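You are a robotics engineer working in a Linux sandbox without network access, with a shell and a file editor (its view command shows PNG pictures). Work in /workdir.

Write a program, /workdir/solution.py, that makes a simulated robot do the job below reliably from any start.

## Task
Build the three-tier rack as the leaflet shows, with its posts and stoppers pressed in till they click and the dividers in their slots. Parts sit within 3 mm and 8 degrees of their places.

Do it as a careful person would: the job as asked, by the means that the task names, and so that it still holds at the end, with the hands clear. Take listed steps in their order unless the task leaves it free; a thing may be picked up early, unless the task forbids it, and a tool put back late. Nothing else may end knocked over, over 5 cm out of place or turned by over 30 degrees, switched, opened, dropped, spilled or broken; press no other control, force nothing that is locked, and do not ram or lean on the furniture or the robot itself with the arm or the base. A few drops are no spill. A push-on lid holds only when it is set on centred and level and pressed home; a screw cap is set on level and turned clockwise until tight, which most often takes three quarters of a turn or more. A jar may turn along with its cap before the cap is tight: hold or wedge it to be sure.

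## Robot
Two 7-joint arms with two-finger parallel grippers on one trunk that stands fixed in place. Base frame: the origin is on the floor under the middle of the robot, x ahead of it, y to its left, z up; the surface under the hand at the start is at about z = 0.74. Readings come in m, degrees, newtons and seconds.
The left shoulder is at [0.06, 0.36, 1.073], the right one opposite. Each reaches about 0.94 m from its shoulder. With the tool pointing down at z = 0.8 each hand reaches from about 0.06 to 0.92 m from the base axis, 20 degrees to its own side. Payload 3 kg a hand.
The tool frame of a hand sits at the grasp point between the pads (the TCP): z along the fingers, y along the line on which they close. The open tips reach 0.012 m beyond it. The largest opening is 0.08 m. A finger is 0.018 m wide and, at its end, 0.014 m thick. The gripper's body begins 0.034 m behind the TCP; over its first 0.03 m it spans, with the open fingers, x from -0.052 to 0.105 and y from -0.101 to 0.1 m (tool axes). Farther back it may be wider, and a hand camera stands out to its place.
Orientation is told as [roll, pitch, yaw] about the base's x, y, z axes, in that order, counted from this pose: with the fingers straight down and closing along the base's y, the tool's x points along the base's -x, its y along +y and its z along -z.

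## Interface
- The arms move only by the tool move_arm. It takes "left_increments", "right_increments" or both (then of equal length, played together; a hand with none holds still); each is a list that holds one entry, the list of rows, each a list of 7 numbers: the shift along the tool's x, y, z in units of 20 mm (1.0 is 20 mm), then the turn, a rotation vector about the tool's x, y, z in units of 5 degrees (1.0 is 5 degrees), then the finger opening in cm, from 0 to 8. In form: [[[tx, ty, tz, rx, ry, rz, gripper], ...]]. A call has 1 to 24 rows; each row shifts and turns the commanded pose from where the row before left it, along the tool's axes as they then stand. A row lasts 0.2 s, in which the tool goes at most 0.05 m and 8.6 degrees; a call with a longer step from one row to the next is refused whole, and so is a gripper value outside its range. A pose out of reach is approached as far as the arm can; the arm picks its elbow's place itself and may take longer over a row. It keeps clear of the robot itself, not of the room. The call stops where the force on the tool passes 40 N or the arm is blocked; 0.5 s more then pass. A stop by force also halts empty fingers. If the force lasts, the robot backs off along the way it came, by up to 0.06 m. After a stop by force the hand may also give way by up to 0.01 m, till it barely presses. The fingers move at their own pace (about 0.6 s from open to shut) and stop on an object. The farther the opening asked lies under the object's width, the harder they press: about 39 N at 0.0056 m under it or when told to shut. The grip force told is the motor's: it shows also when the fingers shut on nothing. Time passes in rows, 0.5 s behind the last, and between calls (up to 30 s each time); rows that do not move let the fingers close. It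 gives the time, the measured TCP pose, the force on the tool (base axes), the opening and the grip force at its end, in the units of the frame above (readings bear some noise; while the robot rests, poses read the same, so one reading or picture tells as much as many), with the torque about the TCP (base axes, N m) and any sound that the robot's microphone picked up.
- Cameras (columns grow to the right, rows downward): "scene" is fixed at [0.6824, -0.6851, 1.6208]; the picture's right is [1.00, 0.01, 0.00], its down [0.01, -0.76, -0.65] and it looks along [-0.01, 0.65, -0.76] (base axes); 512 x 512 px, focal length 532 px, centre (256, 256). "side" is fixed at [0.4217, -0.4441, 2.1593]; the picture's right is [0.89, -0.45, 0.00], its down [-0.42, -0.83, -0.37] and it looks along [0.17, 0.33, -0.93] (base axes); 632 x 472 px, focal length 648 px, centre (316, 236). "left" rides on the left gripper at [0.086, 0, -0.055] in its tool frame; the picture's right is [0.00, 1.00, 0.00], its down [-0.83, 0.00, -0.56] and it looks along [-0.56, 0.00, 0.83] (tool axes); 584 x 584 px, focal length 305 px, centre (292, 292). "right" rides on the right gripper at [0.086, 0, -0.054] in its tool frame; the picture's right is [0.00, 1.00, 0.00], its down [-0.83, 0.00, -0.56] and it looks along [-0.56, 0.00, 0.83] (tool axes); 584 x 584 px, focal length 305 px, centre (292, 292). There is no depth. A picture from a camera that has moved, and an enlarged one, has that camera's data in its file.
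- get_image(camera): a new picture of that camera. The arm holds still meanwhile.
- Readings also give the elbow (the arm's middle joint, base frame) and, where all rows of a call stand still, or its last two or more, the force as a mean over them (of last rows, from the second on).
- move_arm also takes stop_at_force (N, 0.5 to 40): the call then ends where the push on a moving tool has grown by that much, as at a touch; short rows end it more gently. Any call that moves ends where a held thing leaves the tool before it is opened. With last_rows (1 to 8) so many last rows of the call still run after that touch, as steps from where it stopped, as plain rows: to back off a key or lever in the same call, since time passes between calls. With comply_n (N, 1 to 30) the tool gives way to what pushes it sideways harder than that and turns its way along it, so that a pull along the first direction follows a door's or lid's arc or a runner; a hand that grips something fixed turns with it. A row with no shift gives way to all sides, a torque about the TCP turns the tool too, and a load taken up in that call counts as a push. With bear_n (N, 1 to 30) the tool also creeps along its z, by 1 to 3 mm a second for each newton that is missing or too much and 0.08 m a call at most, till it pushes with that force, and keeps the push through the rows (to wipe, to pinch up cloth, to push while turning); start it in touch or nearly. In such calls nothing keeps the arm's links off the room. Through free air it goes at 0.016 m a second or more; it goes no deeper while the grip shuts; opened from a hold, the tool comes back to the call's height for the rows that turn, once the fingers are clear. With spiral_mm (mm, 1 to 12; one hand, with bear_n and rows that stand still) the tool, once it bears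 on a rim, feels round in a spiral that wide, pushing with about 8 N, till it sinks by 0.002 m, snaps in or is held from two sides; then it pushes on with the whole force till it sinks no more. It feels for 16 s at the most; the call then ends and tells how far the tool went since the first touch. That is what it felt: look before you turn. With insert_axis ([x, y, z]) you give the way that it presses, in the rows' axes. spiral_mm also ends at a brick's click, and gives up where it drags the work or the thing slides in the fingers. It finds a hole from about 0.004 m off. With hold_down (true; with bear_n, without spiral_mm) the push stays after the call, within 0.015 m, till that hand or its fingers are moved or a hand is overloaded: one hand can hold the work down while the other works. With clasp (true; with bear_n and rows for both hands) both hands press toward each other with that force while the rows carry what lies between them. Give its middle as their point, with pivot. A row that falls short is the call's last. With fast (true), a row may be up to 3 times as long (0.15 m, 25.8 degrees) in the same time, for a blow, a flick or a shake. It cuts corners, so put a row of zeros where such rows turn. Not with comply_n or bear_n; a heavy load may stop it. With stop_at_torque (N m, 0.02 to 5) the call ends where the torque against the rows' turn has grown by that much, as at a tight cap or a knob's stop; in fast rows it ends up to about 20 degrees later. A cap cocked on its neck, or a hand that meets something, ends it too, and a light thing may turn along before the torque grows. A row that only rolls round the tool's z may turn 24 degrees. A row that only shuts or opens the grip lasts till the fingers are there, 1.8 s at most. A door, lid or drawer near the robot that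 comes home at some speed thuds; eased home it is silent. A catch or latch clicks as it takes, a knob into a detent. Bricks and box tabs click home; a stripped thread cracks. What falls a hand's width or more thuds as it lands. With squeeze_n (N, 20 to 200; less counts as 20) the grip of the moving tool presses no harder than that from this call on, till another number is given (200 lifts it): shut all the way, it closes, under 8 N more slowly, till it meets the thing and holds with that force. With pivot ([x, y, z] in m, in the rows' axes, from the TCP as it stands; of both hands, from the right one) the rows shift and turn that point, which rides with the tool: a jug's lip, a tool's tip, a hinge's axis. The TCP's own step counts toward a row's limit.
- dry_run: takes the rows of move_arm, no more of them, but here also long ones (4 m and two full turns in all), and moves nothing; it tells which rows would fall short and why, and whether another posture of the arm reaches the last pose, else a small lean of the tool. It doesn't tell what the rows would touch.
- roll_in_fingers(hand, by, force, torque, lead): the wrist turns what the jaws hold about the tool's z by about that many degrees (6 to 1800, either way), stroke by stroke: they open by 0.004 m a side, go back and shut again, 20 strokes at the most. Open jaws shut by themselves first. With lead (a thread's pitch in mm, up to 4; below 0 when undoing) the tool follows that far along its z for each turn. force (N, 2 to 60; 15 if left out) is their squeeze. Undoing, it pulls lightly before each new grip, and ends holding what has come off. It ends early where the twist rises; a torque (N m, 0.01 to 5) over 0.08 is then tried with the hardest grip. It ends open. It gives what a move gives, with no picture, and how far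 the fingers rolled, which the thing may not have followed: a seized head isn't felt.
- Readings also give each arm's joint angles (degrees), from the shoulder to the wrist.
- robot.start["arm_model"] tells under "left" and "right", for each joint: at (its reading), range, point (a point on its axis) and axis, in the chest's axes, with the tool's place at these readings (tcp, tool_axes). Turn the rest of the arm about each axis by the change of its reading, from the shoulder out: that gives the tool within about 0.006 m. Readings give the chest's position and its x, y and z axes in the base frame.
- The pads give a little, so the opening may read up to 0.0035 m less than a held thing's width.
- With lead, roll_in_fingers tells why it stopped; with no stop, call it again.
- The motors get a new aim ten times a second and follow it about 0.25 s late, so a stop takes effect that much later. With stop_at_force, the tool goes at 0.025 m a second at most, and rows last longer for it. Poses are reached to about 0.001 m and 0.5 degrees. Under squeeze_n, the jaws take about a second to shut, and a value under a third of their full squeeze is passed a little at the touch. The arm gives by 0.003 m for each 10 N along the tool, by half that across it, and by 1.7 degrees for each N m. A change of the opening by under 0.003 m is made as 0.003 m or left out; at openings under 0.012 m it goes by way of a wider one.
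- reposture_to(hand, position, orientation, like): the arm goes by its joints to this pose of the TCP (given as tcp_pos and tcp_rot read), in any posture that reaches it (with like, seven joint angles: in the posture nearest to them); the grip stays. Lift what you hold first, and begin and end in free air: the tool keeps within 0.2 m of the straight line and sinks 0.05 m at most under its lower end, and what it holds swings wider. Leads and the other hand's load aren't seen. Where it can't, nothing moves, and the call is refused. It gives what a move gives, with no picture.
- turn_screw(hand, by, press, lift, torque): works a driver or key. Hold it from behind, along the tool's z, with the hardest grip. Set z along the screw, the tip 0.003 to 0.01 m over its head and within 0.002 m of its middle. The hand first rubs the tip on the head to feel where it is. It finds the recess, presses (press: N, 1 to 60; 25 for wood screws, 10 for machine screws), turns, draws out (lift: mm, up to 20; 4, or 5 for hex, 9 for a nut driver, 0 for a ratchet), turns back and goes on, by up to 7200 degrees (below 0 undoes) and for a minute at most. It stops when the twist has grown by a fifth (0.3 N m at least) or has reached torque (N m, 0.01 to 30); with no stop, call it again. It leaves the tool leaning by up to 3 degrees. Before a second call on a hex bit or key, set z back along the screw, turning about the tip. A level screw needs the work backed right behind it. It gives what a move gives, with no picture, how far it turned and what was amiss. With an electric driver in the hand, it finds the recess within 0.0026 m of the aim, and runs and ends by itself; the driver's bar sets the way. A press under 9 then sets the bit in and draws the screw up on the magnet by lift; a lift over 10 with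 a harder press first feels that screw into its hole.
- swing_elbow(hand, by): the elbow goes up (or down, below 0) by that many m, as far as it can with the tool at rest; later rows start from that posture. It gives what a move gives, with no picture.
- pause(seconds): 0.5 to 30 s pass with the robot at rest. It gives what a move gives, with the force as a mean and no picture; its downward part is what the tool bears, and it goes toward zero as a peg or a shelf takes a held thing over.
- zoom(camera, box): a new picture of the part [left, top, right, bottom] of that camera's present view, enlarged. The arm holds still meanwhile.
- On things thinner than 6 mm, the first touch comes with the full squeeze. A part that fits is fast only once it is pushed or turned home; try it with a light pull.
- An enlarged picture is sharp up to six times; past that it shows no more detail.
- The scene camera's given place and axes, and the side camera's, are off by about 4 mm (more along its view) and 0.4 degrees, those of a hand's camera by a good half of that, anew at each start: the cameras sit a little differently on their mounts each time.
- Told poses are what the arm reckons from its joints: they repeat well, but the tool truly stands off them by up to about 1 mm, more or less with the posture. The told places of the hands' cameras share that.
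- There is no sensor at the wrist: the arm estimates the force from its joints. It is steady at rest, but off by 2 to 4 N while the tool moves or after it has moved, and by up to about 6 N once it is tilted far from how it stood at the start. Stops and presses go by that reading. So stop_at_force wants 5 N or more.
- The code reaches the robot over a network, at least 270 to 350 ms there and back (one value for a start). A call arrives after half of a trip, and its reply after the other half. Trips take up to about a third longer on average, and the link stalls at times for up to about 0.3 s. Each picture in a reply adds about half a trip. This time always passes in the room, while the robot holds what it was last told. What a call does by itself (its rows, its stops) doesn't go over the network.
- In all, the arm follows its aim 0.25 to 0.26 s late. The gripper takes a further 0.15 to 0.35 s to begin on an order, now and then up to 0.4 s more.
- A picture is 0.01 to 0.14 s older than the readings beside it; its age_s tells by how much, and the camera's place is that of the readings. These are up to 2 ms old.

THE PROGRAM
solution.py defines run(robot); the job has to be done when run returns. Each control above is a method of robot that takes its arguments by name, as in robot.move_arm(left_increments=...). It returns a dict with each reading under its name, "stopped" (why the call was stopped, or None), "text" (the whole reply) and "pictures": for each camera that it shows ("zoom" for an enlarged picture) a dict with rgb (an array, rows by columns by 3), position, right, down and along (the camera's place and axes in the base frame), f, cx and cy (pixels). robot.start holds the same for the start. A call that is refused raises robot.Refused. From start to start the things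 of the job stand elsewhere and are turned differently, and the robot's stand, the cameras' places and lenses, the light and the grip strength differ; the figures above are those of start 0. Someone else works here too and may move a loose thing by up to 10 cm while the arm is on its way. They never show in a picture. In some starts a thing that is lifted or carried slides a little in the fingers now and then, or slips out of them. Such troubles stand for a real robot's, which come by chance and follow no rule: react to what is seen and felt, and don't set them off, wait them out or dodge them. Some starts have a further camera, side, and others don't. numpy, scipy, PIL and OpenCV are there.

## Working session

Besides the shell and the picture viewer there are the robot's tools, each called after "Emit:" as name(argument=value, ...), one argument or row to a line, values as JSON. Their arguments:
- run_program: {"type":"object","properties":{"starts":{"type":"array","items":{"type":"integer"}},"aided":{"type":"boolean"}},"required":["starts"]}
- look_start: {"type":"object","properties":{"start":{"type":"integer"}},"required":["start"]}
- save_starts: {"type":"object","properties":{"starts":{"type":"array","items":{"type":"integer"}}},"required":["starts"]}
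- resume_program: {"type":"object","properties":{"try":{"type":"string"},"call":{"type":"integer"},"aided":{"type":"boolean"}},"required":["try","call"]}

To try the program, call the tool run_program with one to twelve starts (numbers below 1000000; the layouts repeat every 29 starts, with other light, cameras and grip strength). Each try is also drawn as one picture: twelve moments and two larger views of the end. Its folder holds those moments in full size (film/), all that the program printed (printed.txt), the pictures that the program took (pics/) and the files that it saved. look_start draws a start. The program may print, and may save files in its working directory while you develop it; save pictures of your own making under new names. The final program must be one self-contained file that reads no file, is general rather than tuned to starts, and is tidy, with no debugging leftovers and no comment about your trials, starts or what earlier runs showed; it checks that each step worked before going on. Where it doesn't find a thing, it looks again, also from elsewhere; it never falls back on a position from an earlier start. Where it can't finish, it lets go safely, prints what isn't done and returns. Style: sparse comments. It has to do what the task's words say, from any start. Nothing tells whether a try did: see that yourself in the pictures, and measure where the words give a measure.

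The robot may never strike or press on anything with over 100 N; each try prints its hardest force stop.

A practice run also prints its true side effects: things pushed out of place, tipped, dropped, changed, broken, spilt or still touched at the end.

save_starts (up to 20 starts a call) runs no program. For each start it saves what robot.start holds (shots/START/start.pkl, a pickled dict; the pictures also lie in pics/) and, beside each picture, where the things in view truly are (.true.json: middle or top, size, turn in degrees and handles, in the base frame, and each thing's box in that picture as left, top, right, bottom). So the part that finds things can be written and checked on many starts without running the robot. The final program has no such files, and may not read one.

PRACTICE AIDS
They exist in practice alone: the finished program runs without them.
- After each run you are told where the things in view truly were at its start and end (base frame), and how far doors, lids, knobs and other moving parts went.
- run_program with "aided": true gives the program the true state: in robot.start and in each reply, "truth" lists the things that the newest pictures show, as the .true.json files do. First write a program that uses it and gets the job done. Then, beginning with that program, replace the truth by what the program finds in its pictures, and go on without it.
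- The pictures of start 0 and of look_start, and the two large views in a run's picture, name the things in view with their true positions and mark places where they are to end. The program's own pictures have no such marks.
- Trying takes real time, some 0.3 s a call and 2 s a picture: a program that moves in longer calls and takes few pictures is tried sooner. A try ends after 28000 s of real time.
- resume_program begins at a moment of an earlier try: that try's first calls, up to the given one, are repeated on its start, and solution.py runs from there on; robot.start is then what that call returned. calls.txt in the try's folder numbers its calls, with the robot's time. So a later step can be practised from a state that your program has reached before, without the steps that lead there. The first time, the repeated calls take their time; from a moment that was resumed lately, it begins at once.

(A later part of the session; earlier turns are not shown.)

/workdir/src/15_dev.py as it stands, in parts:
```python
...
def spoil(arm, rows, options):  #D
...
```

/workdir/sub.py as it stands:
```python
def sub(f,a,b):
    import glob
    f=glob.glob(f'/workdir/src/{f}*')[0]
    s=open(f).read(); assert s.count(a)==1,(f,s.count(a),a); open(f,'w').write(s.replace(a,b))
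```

Emit:
run_program(
  starts=[91,93,94,95,96,97,98,99],
)

```text
start 91: the program crashed; ended at 539 s after 251 calls; force stops 0; side effects: none; picture: runs/018_start91/film.png
truly, at the start (base frame, m): lavender rack tray middle [0.735, -0.05, 0.769], turned -89.0 degrees; pink rack tray middle [0.77, 0.215, 0.769], turned -89.0 degrees; teal rack tray middle [0.853, -0.37, 0.769], turned -5.0 degrees; yellow divider middle [0.618, -0.241, 0.769], turned -89.0 degrees; yellow divider middle [0.619, -0.293, 0.769], turned -89.0 degrees; yellow divider middle [0.62, -0.345, 0.769], turned -89.0 degrees; yellow divider middle [0.62, -0.397, 0.769], turned -89.0 degrees; white rack post middle [0.576, 0.303, 0.796], turned -179.0 degrees; white rack post middle [0.576, 0.251, 0.796], turned -179.0 degrees; white rack post middle [0.577, 0.199, 0.796], turned -179.0 degrees; white rack post middle [0.577, 0.147, 0.796], turned -179.0 degrees; white rack post middle [0.631, 0.304, 0.796], turned -179.0 degrees; white rack post middle [0.631, 0.252, 0.796], turned -179.0 degrees; white rack post middle [0.632, 0.2, 0.796], turned -179.0 degrees; white rack post middle [0.632, 0.148, 0.796], turned -179.0 degrees; white corner stopper middle [0.63, -0.196, 0.76], turned -63.0 degrees
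truly, at the end (base frame, m): lavender rack tray middle [0.736, -0.048, 0.769], turned -90.0 degrees; pink rack tray middle [0.736, -0.048, 0.874], turned -90.0 degrees; teal rack tray middle [0.853, -0.37, 0.769], turned -5.0 degrees; yellow divider middle [0.736, -0.079, 0.773], turned -90.0 degrees; yellow divider middle [0.736, -0.017, 0.773], turned -90.0 degrees; yellow divider middle [0.62, -0.345, 0.769], turned -89.0 degrees; yellow divider middle [0.62, -0.397, 0.769], turned -89.0 degrees; white rack post middle [0.667, -0.147, 0.821], turned -149.0 degrees; white rack post middle [0.576, 0.251, 0.796], turned -179.0 degrees; white rack post middle [0.577, 0.199, 0.796], turned -179.0 degrees; white rack post middle [0.805, -0.147, 0.821], turned -179.0 degrees; white rack post middle [0.805, 0.051, 0.821], turned -166.0 degrees; white rack post middle [0.667, 0.051, 0.821], turned 179.0 degrees; white rack post middle [0.632, 0.2, 0.796], turned -179.0 degrees; white rack post middle [0.633, 0.148, 0.796], turned -179.0 degrees; white corner stopper middle [0.634, -0.194, 0.76], turned 26.0 degrees
Traceback (most recent call last):
  File "solution.py", line 2154, in run
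    job.build()
    ~~~~~~~~~^^
  File "solution.py", line 2132, in build
    self.persist(self.fill, *self.unfinished()[0])
    ~~~~~~~~~~~~^^^^^^^^^^^^^^^^^^^^^^^^^^^^^^^^^^
  File "solution.py", line 2114, in persist
    return step(*arguments)
  File "solution.py", line 2080, in fill
    self.place(arm, goals, tier)
    ~~~~~~~~~~^^^^^^^^^^^^^^^^^^
  File "solution.py", line 1804, in place
    self.travel(arm, stance(depth + LIFT))
    ~~~~~~~~~~~^^^^^^^^^^^^^^^^^^^^^^^^^^^
  File "solution.py", line 1491, in travel
    self.fly(arm, way)
    ~~~~~~~~^^^^^^^^^^
  File "solution.py", line 1476, in fly
    arm.glide(way[0])
    ~~~~~~~~~^^^^^^^^
  File "solution.py", line 1057, in glide
    self.go(np.vstack([self.stance, path[first + 1:]]))
    ~~~~~~~^^^^^^^^^^^^^^^^^^^^^^^^^^^^^^^^^^^^^^^^^^^^
  File "solution.py", line 952, in go
    stopped = self.follow(path)
  File "solution.py", line 932, in follow
    aim = path[min(first + 24, len(rows))]
          ~~~~^^^^^^^^^^^^^^^^^^^^^^^^^^^^
IndexError: index 18 is out of bounds for axis 0 with size 15

start 93: the program crashed; ended at 292 s after 134 calls; force stops 0; side effects: none; picture: runs/018_start93/film.png
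truly, at the start (base frame, m): lavender rack tray middle [0.813, -0.065, 0.769], turned 89.0 degrees; pink rack tray middle [0.777, 0.226, 0.769], turned -89.0 degrees; teal rack tray middle [0.789, -0.304, 0.769], turned -89.0 degrees; yellow divider middle [0.625, -0.231, 0.769], turned -89.0 degrees; yellow divider middle [0.626, -0.283, 0.769], turned -89.0 degrees; yellow divider middle [0.626, -0.335, 0.769], turned -89.0 degrees; yellow divider middle [0.627, -0.387, 0.769], turned -89.0 degrees; white rack post middle [0.583, 0.314, 0.796], turned -179.0 degrees; white rack post middle [0.583, 0.262, 0.796], turned -179.0 degrees; white rack post middle [0.584, 0.21, 0.796], turned -179.0 degrees; white rack post middle [0.584, 0.158, 0.796], turned -179.0 degrees; white rack post middle [0.638, 0.314, 0.796], turned -179.0 degrees; white rack post middle [0.638, 0.262, 0.796], turned -179.0 degrees; white rack post middle [0.639, 0.21, 0.796], turned -179.0 degrees; white rack post middle [0.639, 0.158, 0.796], turned -179.0 degrees; white corner stopper middle [0.625, 0.041, 0.76], turned 76.0 degrees
truly, at the end (base frame, m): lavender rack tray middle [0.727, -0.04, 0.769], turned 91.0 degrees; pink rack tray middle [0.777, 0.226, 0.769], turned -89.0 degrees; teal rack tray middle [0.789, -0.304, 0.769], turned -89.0 degrees; yellow divider middle [0.727, -0.071, 0.773], turned -89.0 degrees; yellow divider middle [0.721, -0.098, 0.774], turned 1.0 degrees; yellow divider middle [0.626, -0.335, 0.769], turned -89.0 degrees; yellow divider middle [0.627, -0.387, 0.769], turned -89.0 degrees; white rack post middle [0.583, 0.314, 0.796], turned -179.0 degrees; white rack post middle [0.583, 0.262, 0.796], turned -179.0 degrees; white rack post middle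 [0.584, 0.21, 0.796], turned -179.0 degrees; white rack post middle [0.584, 0.158, 0.796], turned -179.0 degrees; white rack post middle [0.638, 0.314, 0.796], turned -179.0 degrees; white rack post middle [0.638, 0.262, 0.796], turned -179.0 degrees; white rack post middle [0.639, 0.21, 0.796], turned -179.0 degrees; white rack post middle [0.639, 0.158, 0.796], turned -179.0 degrees; white corner stopper middle [0.589, 0.017, 0.776], turned 87.0 degrees
Trying again, as the yellow divider slipped out.
Traceback (most recent call last):
  File "solution.py", line 2154, in run
    job.build()
    ~~~~~~~~~^^
  File "solution.py", line 2132, in build
    self.persist(self.fill, *self.unfinished()[0])
    ~~~~~~~~~~~~^^^^^^^^^^^^^^^^^^^^^^^^^^^^^^^^^^
  File "solution.py", line 2114, in persist
    return step(*arguments)
  File "solution.py", line 2080, in fill
    self.place(arm, goals, tier)
    ~~~~~~~~~~^^^^^^^^^^^^^^^^^^
  File "solution.py", line 1804, in place
    self.travel(arm, stance(depth + LIFT))
    ~~~~~~~~~~~^^^^^^^^^^^^^^^^^^^^^^^^^^^
  File "solution.py", line 1491, in travel
    self.fly(arm, way)
    ~~~~~~~~^^^^^^^^^^
  File "solution.py", line 1476, in fly
    arm.glide(way[0])
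    ~~~~~~~~~^^^^^^^^
  File "solution.py", line 1057, in glide
    self.go(np.vstack([self.stance, path[first + 1:]]))
    ~~~~~~~^^^^^^^^^^^^^^^^^^^^^^^^^^^^^^^^^^^^^^^^^^^^
  File "solution.py", line 952, in go
    stopped = self.follow(path)
  File "solution.py", line 932, in follow
    aim = path[min(first + 24, len(rows))]
          ~~~~^^^^^^^^^^^^^^^^^^^^^^^^^^^^
IndexError: index 16 is out of bounds for axis 0 with size 15

start 94: the program crashed; ended at 133 s after 56 calls; force stops 0; side effects: none; picture: runs/018_start94/film.png
truly, at the start (base frame, m): lavender rack tray middle [0.746, -0.049, 0.769], turned -93.0 degrees; pink rack tray middle [0.797, 0.214, 0.769], turned -93.0 degrees; teal rack tray middle [0.778, -0.316, 0.769], turned -93.0 degrees; yellow divider middle [0.619, -0.233, 0.769], turned -93.0 degrees; yellow divider middle [0.616, -0.285, 0.769], turned -93.0 degrees; yellow divider middle [0.614, -0.336, 0.769], turned -93.0 degrees; yellow divider middle [0.611, -0.388, 0.769], turned -93.0 degrees; white rack post middle [0.609, 0.314, 0.796], turned 177.0 degrees; white rack post middle [0.606, 0.262, 0.796], turned 177.0 degrees; white rack post middle [0.604, 0.21, 0.796], turned 177.0 degrees; white rack post middle [0.601, 0.158, 0.796], turned 177.0 degrees; white rack post middle [0.664, 0.311, 0.796], turned 177.0 degrees; white rack post middle [0.661, 0.259, 0.796], turned 177.0 degrees; white rack post middle [0.659, 0.207, 0.796], turned 177.0 degrees; white rack post middle [0.656, 0.155, 0.796], turned 177.0 degrees; white corner stopper middle [0.606, 0.104, 0.76], turned 27.0 degrees
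truly, at the end (base frame, m): lavender rack tray middle [0.746, -0.049, 0.769], turned -93.0 degrees; pink rack tray middle [0.797, 0.214, 0.769], turned -93.0 degrees; teal rack tray middle [0.778, -0.316, 0.769], turned -93.0 degrees; yellow divider middle [0.701, -0.18, 0.751], turned -136.0 degrees; yellow divider middle [0.616, -0.285, 0.769], turned -93.0 degrees; yellow divider middle [0.613, -0.336, 0.769], turned -93.0 degrees; yellow divider middle [0.611, -0.388, 0.769], turned -93.0 degrees; white rack post middle [0.609, 0.314, 0.796], turned 177.0 degrees; white rack post middle [0.606, 0.262, 0.796], turned 177.0 degrees; white rack post middle [0.603, 0.21, 0.796], turned 177.0 degrees; white rack post middle [0.601, 0.158, 0.796], turned 177.0 degrees; white rack post middle [0.664, 0.311, 0.796], turned 177.0 degrees; white rack post middle [0.661, 0.259, 0.796], turned 177.0 degrees; white rack post middle [0.658, 0.207, 0.796], turned 177.0 degrees; white rack post middle [0.656, 0.155, 0.796], turned 177.0 degrees; white corner stopper middle [0.607, 0.1, 0.76], turned -63.0 degrees
Traceback (most recent call last):
  File "solution.py", line 2154, in run
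    job.build()
    ~~~~~~~~~^^
  File "solution.py", line 2132, in build
    self.persist(self.fill, *self.unfinished()[0])
    ~~~~~~~~~~~~^^^^^^^^^^^^^^^^^^^^^^^^^^^^^^^^^^
  File "solution.py", line 2114, in persist
    return step(*arguments)
  File "solution.py", line 2080, in fill
    self.place(arm, goals, tier)
    ~~~~~~~~~~^^^^^^^^^^^^^^^^^^
  File "solution.py", line 1804, in place
    self.travel(arm, stance(depth + LIFT))
    ~~~~~~~~~~~^^^^^^^^^^^^^^^^^^^^^^^^^^^
  File "solution.py", line 1491, in travel
    self.fly(arm, way)
    ~~~~~~~~^^^^^^^^^^
  File "solution.py", line 1476, in fly
    arm.glide(way[0])
    ~~~~~~~~~^^^^^^^^
  File "solution.py", line 1057, in glide
    self.go(np.vstack([self.stance, path[first + 1:]]))
    ~~~~~~~^^^^^^^^^^^^^^^^^^^^^^^^^^^^^^^^^^^^^^^^^^^^
  File "solution.py", line 952, in go
    stopped = self.follow(path)
  File "solution.py", line 932, in follow
    aim = path[min(first + 24, len(rows))]
          ~~~~^^^^^^^^^^^^^^^^^^^^^^^^^^^^
IndexError: index 12 is out of bounds for axis 0 with size 11

start 95: the program ran to its end; ended at 1579 s after 670 calls; force stops 0; side effects: none; picture: runs/018_start95/film.png
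truly, at the start (base frame, m): lavender rack tray middle [0.785, -0.053, 0.769], turned -111.0 degrees; pink rack tray middle [0.834, 0.299, 0.769], turned 12.0 degrees; teal rack tray middle [0.79, -0.315, 0.769], turned -90.0 degrees; yellow divider middle [0.627, -0.24, 0.769], turned -90.0 degrees; yellow divider middle [0.627, -0.292, 0.769], turned -90.0 degrees; yellow divider middle [0.627, -0.344, 0.769], turned -90.0 degrees; yellow divider middle [0.627, -0.396, 0.769], turned -90.0 degrees; white rack post middle [0.59, 0.305, 0.796], turned 180.0 degrees; white rack post middle [0.59, 0.253, 0.796], turned 180.0 degrees; white rack post middle [0.59, 0.201, 0.796], turned 180.0 degrees; white rack post middle [0.59, 0.149, 0.796], turned 180.0 degrees; white rack post middle [0.645, 0.305, 0.796], turned 180.0 degrees; white rack post middle [0.645, 0.253, 0.796], turned 180.0 degrees; white rack post middle [0.645, 0.201, 0.796], turned 180.0 degrees; white rack post middle [0.645, 0.149, 0.796], turned 180.0 degrees; white corner stopper middle [0.583, -0.194, 0.76], turned 86.0 degrees
truly, at the end (base frame, m): lavender rack tray middle [0.705, -0.033, 0.769], turned -90.0 degrees; pink rack tray middle [0.704, -0.033, 0.874], turned -90.0 degrees; teal rack tray middle [0.704, -0.033, 0.979], turned -90.0 degrees; yellow divider middle [0.704, -0.064, 0.773], turned -90.0 degrees; yellow divider middle [0.704, -0.002, 0.773], turned -90.0 degrees; yellow divider middle [0.705, -0.064, 0.983], turned -90.0 degrees; yellow divider middle [0.705, -0.002, 0.983], turned -90.0 degrees; white rack post middle [0.636, -0.132, 0.821], turned 178.0 degrees; white rack post middle [0.635, 0.066, 0.821], turned -179.0 degrees; white rack post middle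 [0.636, -0.132, 0.926], turned -180.0 degrees; white rack post middle [0.774, -0.132, 0.821], turned 79.0 degrees; white rack post middle [0.773, 0.066, 0.821], turned 179.0 degrees; white rack post middle [0.774, -0.132, 0.926], turned -91.0 degrees; white rack post middle [0.773, 0.066, 0.926], turned 178.0 degrees; white rack post middle [0.635, 0.066, 0.926], turned 179.0 degrees; white corner stopper middle [0.635, 0.066, 1.002], turned 156.0 degrees
Trying again, as the white post slipped out.
Trying again, as the white post did not follow the fingers.
Trying again, as the white post did not follow the fingers.
Trying again, as the white post did not follow the fingers.
Trying again, as the white post did not follow the fingers.
Trying again, as the white stopper slipped out.
Trying again, as no stopper can be brought to its place.
Trying again, as no stopper can be brought to its place.
Trying again, as no stopper can be brought to its place.
Trying again, as no stopper can be brought to its place.
Trying again, as no stopper can be brought to its place.
Trying again, as no stopper can be brought to its place.
Trying again, as no stopper can be brought to its place.
Trying again, as no stopper can be brought to its place.
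The rack is not finished, as no stopper can be brought to its place. Still missing: a stopper on the teal tray.

start 96: the program crashed; ended at 535 s after 201 calls; force stops 0; side effects: none; picture: runs/018_start96/film.png
truly, at the start (base frame, m): lavender rack tray middle [0.745, 0.001, 0.769], turned -176.0 degrees; pink rack tray middle [0.782, 0.277, 0.769], turned -89.0 degrees; teal rack tray middle [0.795, -0.253, 0.769], turned -89.0 degrees; yellow divider middle [0.631, -0.18, 0.769], turned -89.0 degrees; yellow divider middle [0.632, -0.232, 0.769], turned -89.0 degrees; yellow divider middle [0.632, -0.284, 0.769], turned -89.0 degrees; yellow divider middle [0.633, -0.336, 0.769], turned -89.0 degrees; white rack post middle [0.588, 0.365, 0.796], turned -179.0 degrees; white rack post middle [0.589, 0.313, 0.796], turned -179.0 degrees; white rack post middle [0.589, 0.261, 0.796], turned -179.0 degrees; white rack post middle [0.59, 0.209, 0.796], turned -179.0 degrees; white rack post middle [0.643, 0.366, 0.796], turned -179.0 degrees; white rack post middle [0.644, 0.314, 0.796], turned -179.0 degrees; white rack post middle [0.644, 0.262, 0.796], turned -179.0 degrees; white rack post middle [0.645, 0.21, 0.796], turned -179.0 degrees; white corner stopper middle [0.628, 0.147, 0.76], turned -151.0 degrees
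truly, at the end (base frame, m): lavender rack tray middle [0.748, 0.002, 0.769], turned -175.0 degrees; pink rack tray middle [0.781, 0.278, 0.769], turned -89.0 degrees; teal rack tray middle [0.794, -0.252, 0.769], turned -89.0 degrees; yellow divider middle [0.65, -0.129, 0.751], turned 92.0 degrees; yellow divider middle [0.632, -0.231, 0.769], turned -89.0 degrees; yellow divider middle [0.626, -0.005, 0.783], turned -175.0 degrees; yellow divider middle [0.626, -0.076, 0.761], turned 180.0 degrees; white rack post middle [0.587, 0.366, 0.796], turned -179.0 degrees; white rack post middle [0.588, 0.314, 0.796], turned -179.0 degrees; white rack post middle [0.588, 0.262, 0.796], turned -178.0 degrees; white rack post middle [0.589, 0.21, 0.796], turned -178.0 degrees; white rack post middle [0.642, 0.367, 0.796], turned 179.0 degrees; white rack post middle [0.643, 0.315, 0.796], turned 179.0 degrees; white rack post middle [0.643, 0.263, 0.796], turned -179.0 degrees; white rack post middle [0.644, 0.211, 0.796], turned -179.0 degrees; white corner stopper middle [0.644, 0.158, 0.76], turned 32.0 degrees
Trying again, as the yellow divider slipped out.
Trying again, as the yellow divider slipped out.
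Trying again, as the yellow divider slipped out.
Trying again, as the yellow divider slipped out.
Traceback (most recent call last):
  File "solution.py", line 2154, in run
    job.build()
    ~~~~~~~~~^^
  File "solution.py", line 2132, in build
    self.persist(self.fill, *self.unfinished()[0])
    ~~~~~~~~~~~~^^^^^^^^^^^^^^^^^^^^^^^^^^^^^^^^^^
  File "solution.py", line 2114, in persist
    return step(*arguments)
  File "solution.py", line 2079, in fill
    arm = self.pass_over(arm, goals)
  File "solution.py", line 1758, in pass_over
    self.travel(giver, mine)
    ~~~~~~~~~~~^^^^^^^^^^^^^
  File "solution.py", line 1491, in travel
    self.fly(arm, way)
    ~~~~~~~~^^^^^^^^^^
  File "solution.py", line 1476, in fly
    arm.glide(way[0])
    ~~~~~~~~~^^^^^^^^
  File "solution.py", line 1057, in glide
    self.go(np.vstack([self.stance, path[first + 1:]]))
    ~~~~~~~^^^^^^^^^^^^^^^^^^^^^^^^^^^^^^^^^^^^^^^^^^^^
  File "solution.py", line 952, in go
    stopped = self.follow(path)
  File "solution.py", line 932, in follow
    aim = path[min(first + 24, len(rows))]
          ~~~~^^^^^^^^^^^^^^^^^^^^^^^^^^^^
IndexError: index 11 is out of bounds for axis 0 with size 8

start 97: the program crashed; ended at 258 s after 108 calls; force stops 0; side effects: none; picture: runs/018_start97/film.png
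truly, at the start (base frame, m): lavender rack tray middle [0.785, -0.059, 0.769], turned 78.0 degrees; pink rack tray middle [0.8, 0.221, 0.769], turned -91.0 degrees; teal rack tray middle [0.857, -0.376, 0.769], turned 179.0 degrees; yellow divider middle [0.636, -0.231, 0.769], turned -91.0 degrees; yellow divider middle [0.635, -0.283, 0.769], turned -91.0 degrees; yellow divider middle [0.634, -0.335, 0.769], turned -91.0 degrees; yellow divider middle [0.633, -0.387, 0.769], turned -91.0 degrees; white rack post middle [0.608, 0.315, 0.796], turned 179.0 degrees; white rack post middle [0.607, 0.263, 0.796], turned 179.0 degrees; white rack post middle [0.606, 0.211, 0.796], turned 179.0 degrees; white rack post middle [0.606, 0.159, 0.796], turned 179.0 degrees; white rack post middle [0.663, 0.314, 0.796], turned 179.0 degrees; white rack post middle [0.662, 0.262, 0.796], turned 179.0 degrees; white rack post middle [0.661, 0.21, 0.796], turned 179.0 degrees; white rack post middle [0.661, 0.158, 0.796], turned 179.0 degrees; white corner stopper middle [0.566, -0.18, 0.76], turned 49.0 degrees
truly, at the end (base frame, m): lavender rack tray middle [0.715, -0.042, 0.769], turned 89.0 degrees; pink rack tray middle [0.8, 0.221, 0.769], turned -91.0 degrees; teal rack tray middle [0.857, -0.376, 0.769], turned 179.0 degrees; yellow divider middle [0.636, -0.231, 0.769], turned -91.0 degrees; yellow divider middle [0.635, -0.283, 0.769], turned -91.0 degrees; yellow divider middle [0.634, -0.335, 0.769], turned -91.0 degrees; yellow divider middle [0.633, -0.387, 0.769], turned -91.0 degrees; white rack post middle [0.608, 0.315, 0.796], turned 179.0 degrees; white rack post middle [0.607, 0.263, 0.796], turned 179.0 degrees; white rack post middle [0.606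, 0.211, 0.796], turned 179.0 degrees; white rack post middle [0.606, 0.159, 0.796], turned 179.0 degrees; white rack post middle [0.663, 0.314, 0.796], turned 179.0 degrees; white rack post middle [0.662, 0.262, 0.796], turned 179.0 degrees; white rack post middle [0.661, 0.21, 0.796], turned 179.0 degrees; white rack post middle [0.661, 0.158, 0.796], turned 179.0 degrees; white corner stopper middle [0.566, -0.18, 0.76], turned 49.0 degrees
Trying again, as the white stopper is not where it was.
Traceback (most recent call last):
  File "solution.py", line 2154, in run
    job.build()
    ~~~~~~~~~^^
  File "solution.py", line 2132, in build
    self.persist(self.fill, *self.unfinished()[0])
    ~~~~~~~~~~~~^^^^^^^^^^^^^^^^^^^^^^^^^^^^^^^^^^
  File "solution.py", line 2114, in persist
    return step(*arguments)
  File "solution.py", line 2069, in fill
    self.set_base()
    ~~~~~~~~~~~~~^^
  File "solution.py", line 2013, in set_base
    self.move_base(alike('tray', self.site))
    ~~~~~~~~~~~~~~^^^^^^^^^^^^^^^^^^^^^^^^^^
  File "solution.py", line 1988, in move_base
    self.lay(self.pick(plan), goals)
    ~~~~~~~~^^^^^^^^^^^^^^^^^^^^^^^^
  File "solution.py", line 1724, in lay
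    self.travel(arm, raised(stance, 0.025))
    ~~~~~~~~~~~^^^^^^^^^^^^^^^^^^^^^^^^^^^^
  File "solution.py", line 1491, in travel
    self.fly(arm, way)
    ~~~~~~~~^^^^^^^^^^
  File "solution.py", line 1476, in fly
    arm.glide(way[0])
    ~~~~~~~~~^^^^^^^^
  File "solution.py", line 1057, in glide
    self.go(np.vstack([self.stance, path[first + 1:]]))
    ~~~~~~~^^^^^^^^^^^^^^^^^^^^^^^^^^^^^^^^^^^^^^^^^^^^
  File "solution.py", line 952, in go
    stopped = self.follow(path)
  File "solution.py", line 932, in follow
    aim = path[min(first + 24, len(rows))]
          ~~~~^^^^^^^^^^^^^^^^^^^^^^^^^^^^
IndexError: index 9 is out of bounds for axis 0 with size 6

start 98: the program ran to its end; ended at 2002 s after 691 calls; force stops 1, the hardest at 40 N; side effects: none; picture: runs/018_start98/film.png
truly, at the start (base frame, m): lavender rack tray middle [0.783, -0.067, 0.769], turned -91.0 degrees; pink rack tray middle [0.813, 0.199, 0.769], turned 90.0 degrees; teal rack tray middle [0.822, -0.333, 0.769], turned -91.0 degrees; yellow divider middle [0.661, -0.254, 0.769], turned -91.0 degrees; yellow divider middle [0.66, -0.306, 0.769], turned -91.0 degrees; yellow divider middle [0.658, -0.358, 0.769], turned -91.0 degrees; yellow divider middle [0.657, -0.41, 0.769], turned -91.0 degrees; white rack post middle [0.636, 0.291, 0.796], turned 179.0 degrees; white rack post middle [0.635, 0.239, 0.796], turned 179.0 degrees; white rack post middle [0.634, 0.187, 0.796], turned 179.0 degrees; white rack post middle [0.633, 0.135, 0.796], turned 179.0 degrees; white rack post middle [0.691, 0.29, 0.796], turned 179.0 degrees; white rack post middle [0.69, 0.238, 0.796], turned 179.0 degrees; white rack post middle [0.689, 0.186, 0.796],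 turned 179.0 degrees; white rack post middle [0.688, 0.134, 0.796], turned 179.0 degrees; white corner stopper middle [0.675, 0.069, 0.76], turned -178.0 degrees
truly, at the end (base frame, m): lavender rack tray middle [0.784, -0.067, 0.769], turned -91.0 degrees; pink rack tray middle [0.789, 0.071, 0.833], turned 88.0 degrees; teal rack tray middle [0.822, -0.333, 0.769], turned -91.0 degrees; yellow divider middle [0.783, -0.098, 0.773], turned -91.0 degrees; yellow divider middle [0.784, -0.036, 0.773], turned 89.0 degrees; yellow divider middle [0.658, -0.358, 0.769], turned -91.0 degrees; yellow divider middle [0.657, -0.41, 0.769], turned -91.0 degrees; white rack post middle [0.717, 0.033, 0.821], turned 178.0 degrees; white rack post middle [0.635, 0.239, 0.796], turned 179.0 degrees; white rack post middle [0.634, 0.187, 0.796], turned 179.0 degrees; white rack post middle [0.85, -0.167, 0.821], turned 180.0 degrees; white rack post middle [0.855, 0.031, 0.821], turned -91.0 degrees; white rack post middle [0.69, 0.238, 0.796], turned 179.0 degrees; white rack post middle [0.689, 0.186, 0.796], turned 179.0 degrees; white rack post middle [0.712, -0.164, 0.821], turned 176.0 degrees; white corner stopper middle [0.675, 0.065, 0.76], turned -88.0 degrees
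Trying again, as the white stopper is not where it was.
Trying again, as the pink tray slipped out.
Trying again, as a tray is not to be found.
Trying again, as a tray is not to be found.
Trying again, as a tray is not to be found.
Trying again, as a tray is not to be found.
Trying again, as a tray is not to be found.
Trying again, as a tray is not to be found.
Trying again, as a tray is not to be found.
Trying again, as a tray is not to be found.
The rack is not finished, as a tray is not to be found. Still missing: a tray on the lavender tray, a post on the pink tray, a tray on the pink tray, a divider on the teal tray, a stopper on the teal tray.

start 99: the program crashed; ended at 546 s after 239 calls; force stops 0; side effects: none; picture: runs/018_start99/film.png
truly, at the start (base frame, m): lavender rack tray middle [0.773, -0.015, 0.769], turned -80.0 degrees; pink rack tray middle [0.783, 0.265, 0.769], turned -90.0 degrees; teal rack tray middle [0.814, -0.357, 0.769], turned -177.0 degrees; yellow divider middle [0.627, -0.19, 0.769], turned -90.0 degrees; yellow divider middle [0.627, -0.242, 0.769], turned -90.0 degrees; yellow divider middle [0.627, -0.294, 0.769], turned -90.0 degrees; yellow divider middle [0.627, -0.346, 0.769], turned -90.0 degrees; white rack post middle [0.59, 0.355, 0.796], turned 180.0 degrees; white rack post middle [0.59, 0.303, 0.796], turned 180.0 degrees; white rack post middle [0.59, 0.251, 0.796], turned 180.0 degrees; white rack post middle [0.59, 0.199, 0.796], turned 180.0 degrees; white rack post middle [0.645, 0.355, 0.796], turned 180.0 degrees; white rack post middle [0.645, 0.303, 0.796], turned 180.0 degrees; white rack post middle [0.645, 0.251, 0.796], turned 180.0 degrees; white rack post middle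 [0.645, 0.199, 0.796], turned 180.0 degrees; white corner stopper middle [0.539, 0.199, 0.751], turned 179.0 degrees
truly, at the end (base frame, m): lavender rack tray middle [0.774, -0.017, 0.769], turned -80.0 degrees; pink rack tray middle [0.771, 0.005, 0.851], turned -81.0 degrees; teal rack tray middle [0.814, -0.357, 0.769], turned -177.0 degrees; yellow divider middle [0.779, -0.048, 0.773], turned -80.0 degrees; yellow divider middle [0.768, 0.014, 0.773], turned 100.0 degrees; yellow divider middle [0.627, -0.294, 0.769], turned -90.0 degrees; yellow divider middle [0.627, -0.346, 0.769], turned -90.0 degrees; white rack post middle [0.825, 0.093, 0.821], turned -139.0 degrees; white rack post middle [0.59, 0.303, 0.796], turned 180.0 degrees; white rack post middle [0.59, 0.251, 0.796], turned 180.0 degrees; white rack post middle [0.859, -0.102, 0.821], turned 130.0 degrees; white rack post middle [0.723, -0.126, 0.821], turned -170.0 degrees; white rack post middle [0.689, 0.069, 0.821], turned 172.0 degrees; white rack post middle [0.645, 0.251, 0.796], turned 180.0 degrees; white rack post middle [0.645, 0.199, 0.796], turned 180.0 degrees; white corner stopper middle [0.539, 0.199, 0.751], turned 179.0 degrees
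Trying again, as the yellow divider slipped out.
Trying again, as the yellow divider slipped out.
Traceback (most recent call last):
  File "solution.py", line 2154, in run
    job.build()
    ~~~~~~~~~^^
  File "solution.py", line 2132, in build
    self.persist(self.fill, *self.unfinished()[0])
    ~~~~~~~~~~~~^^^^^^^^^^^^^^^^^^^^^^^^^^^^^^^^^^
  File "solution.py", line 2114, in persist
    return step(*arguments)
  File "solution.py", line 2080, in fill
    self.place(arm, goals, tier)
    ~~~~~~~~~~^^^^^^^^^^^^^^^^^^
  File "solution.py", line 1804, in place
    self.travel(arm, stance(depth + LIFT))
    ~~~~~~~~~~~^^^^^^^^^^^^^^^^^^^^^^^^^^^
  File "solution.py", line 1491, in travel
    self.fly(arm, way)
    ~~~~~~~~^^^^^^^^^^
  File "solution.py", line 1476, in fly
    arm.glide(way[0])
    ~~~~~~~~~^^^^^^^^
  File "solution.py", line 1057, in glide
    self.go(np.vstack([self.stance, path[first + 1:]]))
    ~~~~~~~^^^^^^^^^^^^^^^^^^^^^^^^^^^^^^^^^^^^^^^^^^^^
  File "solution.py", line 952, in go
    stopped = self.follow(path)
  File "solution.py", line 932, in follow
    aim = path[min(first + 24, len(rows))]
          ~~~~^^^^^^^^^^^^^^^^^^^^^^^^^^^^
IndexError: index 19 is out of bounds for axis 0 with size 16
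```

```bash
cd /workdir; cat > /tmp/e.py <<'EOF'
from sub import sub
sub('40','''        spoil(self, rows, options)  #D
''','''        spoil(self, rows, options); path = np.vstack([path] + [path[-1:]] * 9)  #D
''')
EOF
python3 /tmp/e.py; grep -v '^      t' runs/018_start95/log.txt | sed -n '/SPOIL/,$p' | cut -c1-230 | grep -v 'picture\|confirm white post 0.[89]' | head -120
```

```text
SPOIL white post
TROUBLE the white post slipped out 
search [0.6466 0.0613] {'tray': 0, 'post': 1, 'divider': 0, 'stopper': 0}
   stray post 772 [0.6252 0.0964 0.7662] [80.0, 60.0, 72.0] 0.88 [0.6287 0.0953 0.7586] lean 90
   stray post 627 [ 0.7088 -0.0206  0.7836] [168.0, 220.0, 92.0] 0.07 [ 0.7153 -0.0243  0.7818] lean 111
   stray post 146 [ 0.6741 -0.1285  0.7866] [132.0, 32.0, 40.0] 0.30 [ 0.6685 -0.116   0.7854] lean 89
   stray post 56 [0.6971 0.0129 0.8174] [88.0, 8.0, 20.0] 0.22 [0.6986 0.0122 0.8157] lean 111
   stray post 39 [0.6298 0.0429 0.7555] [16.0, 84.0, 20.0] 0.00 [0.6301 0.0333 0.7548] lean 102
   found white post [0.6287 0.0953 0.7586] lean 90
STEP post lavender [ 0.7705 -0.1301  0.7747]
work free white post 7 [(2.5, [70.0, 0.0]), (5.2, [14.1, -14.1]), (9.3, [17.3, -10.0]), (9.3, [19.3, -5.2]), (9.3, [20.0, 0.0]), (9.6, [38.6, -10.4]), (9.6, [40.0, 0.0])]
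   drag left (0.6287 0.0992 0.7821 -90.0 0.0 22.0) [70.0, 0.0, 0.0]
   confirm white post 0.02 moved [-6.5, -18.3, 0.0] lean 90 turn -168.2
search [0.699  0.0952] {'tray': 0, 'post': 1, 'divider': 0, 'stopper': 0}
   stray post 728 [0.6457 0.0943 0.7627] [80.0, 56.0, 56.0] 0.94 [0.6467 0.0935 0.758 ] lean 90
   stray post 294 [ 0.7179 -0.0014  0.7856] [148.0, 148.0, 76.0] 0.05 [0.7154 0.0016 0.7848] lean 8
   stray post 254 [ 0.7357 -0.1208  0.7925] [156.0, 108.0, 52.0] 0.20 [ 0.7488 -0.1265  0.7764] lean 95
   stray post 94 [ 0.6349 -0.0303  0.7768] [24.0, 140.0, 60.0] 0.36 [ 0.6412 -0.0322  0.7684] lean 90
   stray post 65 [0.5452 0.1161 0.8036] [24.0, 12.0, 24.0] 0.20 [0.5441 0.1204 0.8005] lean 43
   found white post [0.6467 0.0935 0.758 ] lean 90
TROUBLE the white post did not follow the fingers 
STEP post lavender [ 0.7705 -0.1301  0.7747]
work free white post 9 [(2.3, [40.0, 0.0]), (2.4, [70.0, 0.0]), (5.3, [17.3, -10.0]), (6.0, [38.6, -10.4]), (9.1, [-20.0, 0.0]), (9.1, [-19.3, 5.2]), (9.3, [19.3, -5.2]), (9.3, [20.0, 0.0])]
   drag left (0.6477 0.0972 0.7815 -105.0 0.0 22.0) [40.0, 0.0, 0.0]
   confirm white post 0.33 moved [-7.5, -14.8, -0.2] lean 91 turn 4.6
search [0.6867 0.0937] {'tray': 0, 'post': 1, 'divider': 0, 'stopper': 0}
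   stray post 718 [0.6597 0.0919 0.7622] [80.0, 56.0, 52.0] 0.89 [0.661  0.091  0.7579] lean 90
   stray post 282 [ 0.734  -0.1232  0.7905] [152.0, 108.0, 72.0] 0.37 [ 0.7424 -0.1316  0.7713] lean 105
   stray post 279 [ 0.724  -0.0005  0.784 ] [144.0, 152.0, 56.0] 0.08 [0.7186 0.0074 0.7834] lean 69
   stray post 94 [ 0.6332 -0.0151  0.7718] [32.0, 148.0, 40.0] 0.19 [ 0.626  -0.0061  0.7966] lean 90
   stray post 68 [0.5362 0.1145 0.8019] [20.0, 16.0, 28.0] 0.11 [0.5391 0.1103 0.7858] lean 107
   found white post [0.661  0.091  0.7579] lean 90
TROUBLE the white post did not follow the fingers 
   confirm lavender tray 0.90 moved [1.0, -0.0, 0.6] lean 0 turn 0.3
   confirm pink tray 0.77 moved [-0.3, 0.1, 0.2] lean 0 turn 0.1
   confirm teal tray 0.79 moved [0.2, 0.7, -0.9] lean 0 turn -0.0
   confirm yellow divider 0.86 moved [-0.3, 0.3, 1.0] lean 0 turn -0.0
   confirm yellow divider 0.88 moved [-0.3, 0.2, 0.6] lean 0 turn -0.0
   confirm white stopper 0.84 moved [-3.4, 0.7, -0.2] lean 89 turn -0.5
   confirm white stopper 0.86 moved [1.3, -0.2, -0.0] lean 90 turn -0.2
   confirm white stopper 0.85 moved [1.4, 0.1, 0.0] lean 90 turn -0.2
   confirm white stopper 0.79 moved [-0.1, -0.5, -0.2] lean 91 turn -2.3
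STEP post lavender [ 0.772  -0.1297  0.7753]
work free white post 11 [(1.1, [106.3, 28.5]), (1.3, [67.6, 18.1]), (1.5, [144.9, 38.8]), (1.8, [38.6, 10.4]), (2.5, [40.0, 0.0]), (9.1, [-20.0, 0.0]), (9.1, [-19.3, -5.2]), (9.1, [-19.3, 5.2])]
   drag left (0.6600 0.0967 0.7811 -75.0 0.0 12.0) [106.3, 28.5, 0.0]
   confirm white post 0.00 moved [0.0, 0.0, 0.0] lean 90 turn 0.0
search [0.7679 0.1193] {'tray': 0, 'post': 1, 'divider': 0, 'stopper': 0}
   stray post 720 [0.6774 0.0904 0.7626] [76.0, 56.0, 40.0] 0.94 [0.6771 0.0896 0.7584] lean 90
   stray post 215 [ 0.716  -0.0125  0.7868] [132.0, 124.0, 48.0] 0.11 [0.7076 0.0081 0.7968] lean 88
   stray post 27 [ 0.7093 -0.0548  0.7587] [76.0, 8.0, 8.0] 0.00 [ 0.7108 -0.058   0.749 ] lean 93
   stray post 25 [0.62   0.1139 0.8732] [24.0, 4.0, 44.0] 0.20 [0.6202 0.1277 0.8783] lean 131
   stray post 20 [0.776  0.065  0.7838] [12.0, 32.0, 36.0] 0.17 [0.769  0.0674 0.781 ] lean 3
   found white post [0.6771 0.0896 0.7584] lean 90
TROUBLE the white post did not follow the fingers 
STEP post lavender [ 0.772  -0.1297  0.7753]
work free white post 12 [(1.2, [67.6, 18.1]), (1.3, [106.3, 28.5]), (1.6, [20.0, 0.0]), (1.7, [38.6, 10.4]), (1.7, [144.9, 38.8]), (2.0, [19.3, 5.2]), (3.0, [40.0, 0.0]), (9.1, [19.3, -5.2])]
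   drag left (0.6755 0.0957 0.7810 -75.0 0.0 12.0) [67.6, 18.1, 0.0]
work free white post 11 [(1.0, [34.6, 20.0]), (1.3, [60.6, 35.0]), (1.5, [38.6, 10.4]), (1.7, [17.3, 10.0]), (2.2, [20.0, 0.0]), (2.4, [19.3, 5.2]), (4.8, [19.3, -5.2]), (5.5, [-19.3, -5.2])]
   drag left (0.6829 0.0955 0.7807 -75.0 0.0 12.0) [34.6, 20.0, 0.0]
   confirm white post 0.00 moved [0.0, 0.0, 0.0] lean 90 turn 0.0
search [0.7191 0.1093] {'tray': 0, 'post': 1, 'divider': 0, 'stopper': 0}
   stray post 735 [0.6978 0.0952 0.7625] [80.0, 56.0, 52.0] 0.93 [0.6982 0.0947 0.7577] lean 90
   stray post 282 [ 0.7153 -0.011   0.7882] [144.0, 156.0, 64.0] 0.10 [ 0.7053 -0.0017  0.7929] lean 70
   stray post 162 [ 0.7423 -0.112   0.7966] [92.0, 88.0, 60.0] 0.22 [ 0.7414 -0.1072  0.7976] lean 74
   stray post 64 [ 0.6319 -0.0041  0.7721] [4.0, 112.0, 16.0] 0.15 [ 0.6424 -0.0187  0.7726] lean 61
   stray post 24 [ 0.706 -0.056  0.758] [92.0, 0.0, 0.0] 0.78 [ 0.7169 -0.0662  0.761 ] lean 89
   found white post [0.6982 0.0947 0.7577] lean 90
TROUBLE the white post did not follow the fingers 
STEP post lavender [ 0.772  -0.1297  0.7753]
relay post 156 [1.4, 1.4, 1.9, 1.9, 2.2, 2.4, 2.4, 2.8] 7.6
pick white post at [0.6982 0.0947 0.7577] right cost 7.57 (0.6733 0.1115 0.7662 -33.9 0.0 12.0)
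   grip (0.6739 0.1125 0.7662 -33.9 0.0 12.0) 0.029 cost 7.39
   aim (0.5751 -0.2997 0.7806 70.0 0.0 11.5) 3.1
pick white post at [ 0.5852 -0.2726  0.7723] right cost 2.26 (0.5908 -0.2571 0.7801 70.1 0.0 45.0)
   grip (0.5913 -0.2558 0.7801 70.1 0.0 45.0) 0.032 cost 2.68
   aim (0.7721 -0.1402 0.8369 90.5 0.0 -46.4) 0.8
   watch 212 cost 2.59 (0.6030 -0.0857 0.9565 -15.0 0.0 -26.0)
   inspect [('white post', 188, 0.9), ('lavender tray', 333, 0.77)] held [0.1, 0.1, 0.3, -0.3, -1.4, 0.1] tier [0.3, -0.2, -0.0, -0.0, -0.0, -0.1] drift [0.3, 0.2, -0.6, 0.2, 0.1, 0.1] [0.7, 2.3, -0.8, 0.1, 0.0, 0.1]
   down to 1.5 mm, aside [-0.1, 0.4]
   pressed to -0.4 mm, clicked True
STEP post lavender [0.7708 0.0684 0.7753]
pick white post at [0.6441 0.3039 0.7963] left cost 4.70 (0.6441 0.3039 0.8198 -60.0 0.0 -12.0)
   grip (0.6445 0.3043 0.8202 -60.0 0.0 -12.0) 0.032 cost 0.47
   aim (0.7707 0.0686 0.8447 -59.7 0.0 -12.0) 0.1
   watch 38 cost 2.71 (0.6713 -0.1039 0.9240 60.0 0.0 -36.0)
   inspect [('white post', 186, 0.93), ('lavender tray', 366, 0.96)] held [-0.1, -0.1, 0.2, -0.0, 0.2, -0.9] tier [-1.2, 0.4, 0.0, -0.0, 0.0, -0.2] drift [0.2, -0.1, -0.1, 0.0, -0.1, 0.1] [-0.2, -0.7, 0.6, -0.0, 0.2, 0.2]
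   down to 0.6 mm, aside [0.0, -0.1]
   pressed to -0.4 mm, clicked True
STEP post lavender [ 0.6331 -0.1313  0.7753]
pick white post at [0.5891 0.3038 0.7965] left cost 4.62 (0.5891 0.3038 0.8200 -60.0 0.0 0.0)
   grip (0.5894 0.3040 0.8201 -60.0 0.0 0.0) 0.032 cost 0.63
   aim (0.6333 -0.1316 0.8445 -59.9 -0.0 -0.0) 0.2
   watch 50 cost 3.53 (0.5875 -0.3014 0.9569 75.0 0.0 -26.0)
   inspect [('white post', 163, 0.94), ('lavender tray', 509, 0.96)] held [0.0, 0.1, -0.5, -0.3, 0.5, -0.4] tier [0.7, -0.7, -0.0, -0.0, 0.0, -0.1] drift [-0.2, 1.3, -0.5, 0.4, 0.3, 0.2] [0.8, 0.4, 0.1, 0.0, 0.1, 0.1]
   down to 1.3 mm, aside [0.6, -0.6]
   pressed to 0.0 mm, clicked True
STEP post lavender [0.6336 0.0676 0.7753]
pick white post at [0.5891 0.2518 0.7967] left cost 4.41 (0.5891 0.2518 0.8202 -45.0 0.0 0.0)
   grip (0.5893 0.2522 0.8204 -45.0 0.0 0.0) 0.032 cost 0.02
   aim (0.6337 0.0675 0.8441 -45.0 -0.0 0.0) 0.0
   watch 47 cost 2.83 (0.5821 -0.1246 0.9241 75.0 0.0 -36.0)
   inspect [('white post', 174, 0.93), ('lavender tray', 306, 0.96)] held [-0.3, 0.1, -0.1, -0.4, 0.2, 0.1] tier [-0.6, -0.6, 0.0, 0.0, 0.0, 0.1] drift [0.2, -0.1, 0.0, -0.1, 0.1, 0.1] [0.6, -0.7, -0.7, -0.1, 0.1, -0.0]
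   down to 1.3 mm, aside [0.2, -0.0]
   pressed to 0.0 mm, clicked True
STEP tray lavender [ 0.7032 -0.032   0.8543]
pick pink tray at [0.833  0.2983 0.7688] left cost 0.90 (0.8458 0.2381 0.7788 12.0 0.0 -11.9)
   confirm pink tray 0.81 moved [0.5, -0.2, -0.8] lean 0 turn -0.0
   grip (0.8462 0.2379 0.7780 11.9 -0.0 -11.9) 0.022 cost 0.94
   aim (0.6418 -0.0321 0.8845 -90.0 -0.0 -12.0) 0.4
   watch 76 cost 4.29 (0.7652 -0.1395 1.0039 120.0 0.0 -26.0)
   inspect [('pink tray', 365, 0.96), ('lavender tray', 189, 0.95)] held [-0.2, -0.0, -1.2, 0.1, 0.1, -0.1] tier [-0.0, 0.2, -0.0, 0.0, 0.0, -0.1] drift [0.2, 0.4, -0.6, 0.1, 0.2, 0.2] [0.1, -0.4, 0.1, -0.1, 0.1, 0.1]
   down to 0.2 mm, aside [-0.2, 0.0]
   seated pink tray 678 0.91 [-0.3, 0.0, -0.1, -0.1, 0.2, 0.2]
STEP post pink [ 0.772  -0.1311  0.8803]
pick white post at [0.6442 0.252  0.7964] left cost 6.13 (0.6442 0.2520 0.8199 -135.0 0.0 -30.0)
   grip (0.6449 0.2522 0.8201 -135.0 0.0 -30.0) 0.032 cost 2.15
   aim (0.7722 -0.1313 0.9489 -45.0 -0.0 -30.0) 1.1
   watch 29 cost 2.33 (0.6313 -0.2718 1.0290 45.0 0.0 -36.0)
   inspect [('white post', 200, 0.76), ('pink tray', 287, 0.96)] held [-0.2, 0.1, -0.2, -0.2, -0.3, -0.7] tier [0.5, -0.2, -0.0, 0.0, 0.0, 0.2] drift [0.2, 0.7, -0.1, -0.0, 0.0, -0.0] [0.2, 0.9, -1.0, 0.2, 0.0, 0.2]
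   down to 1.1 mm, aside [0.2, 0.0]
```

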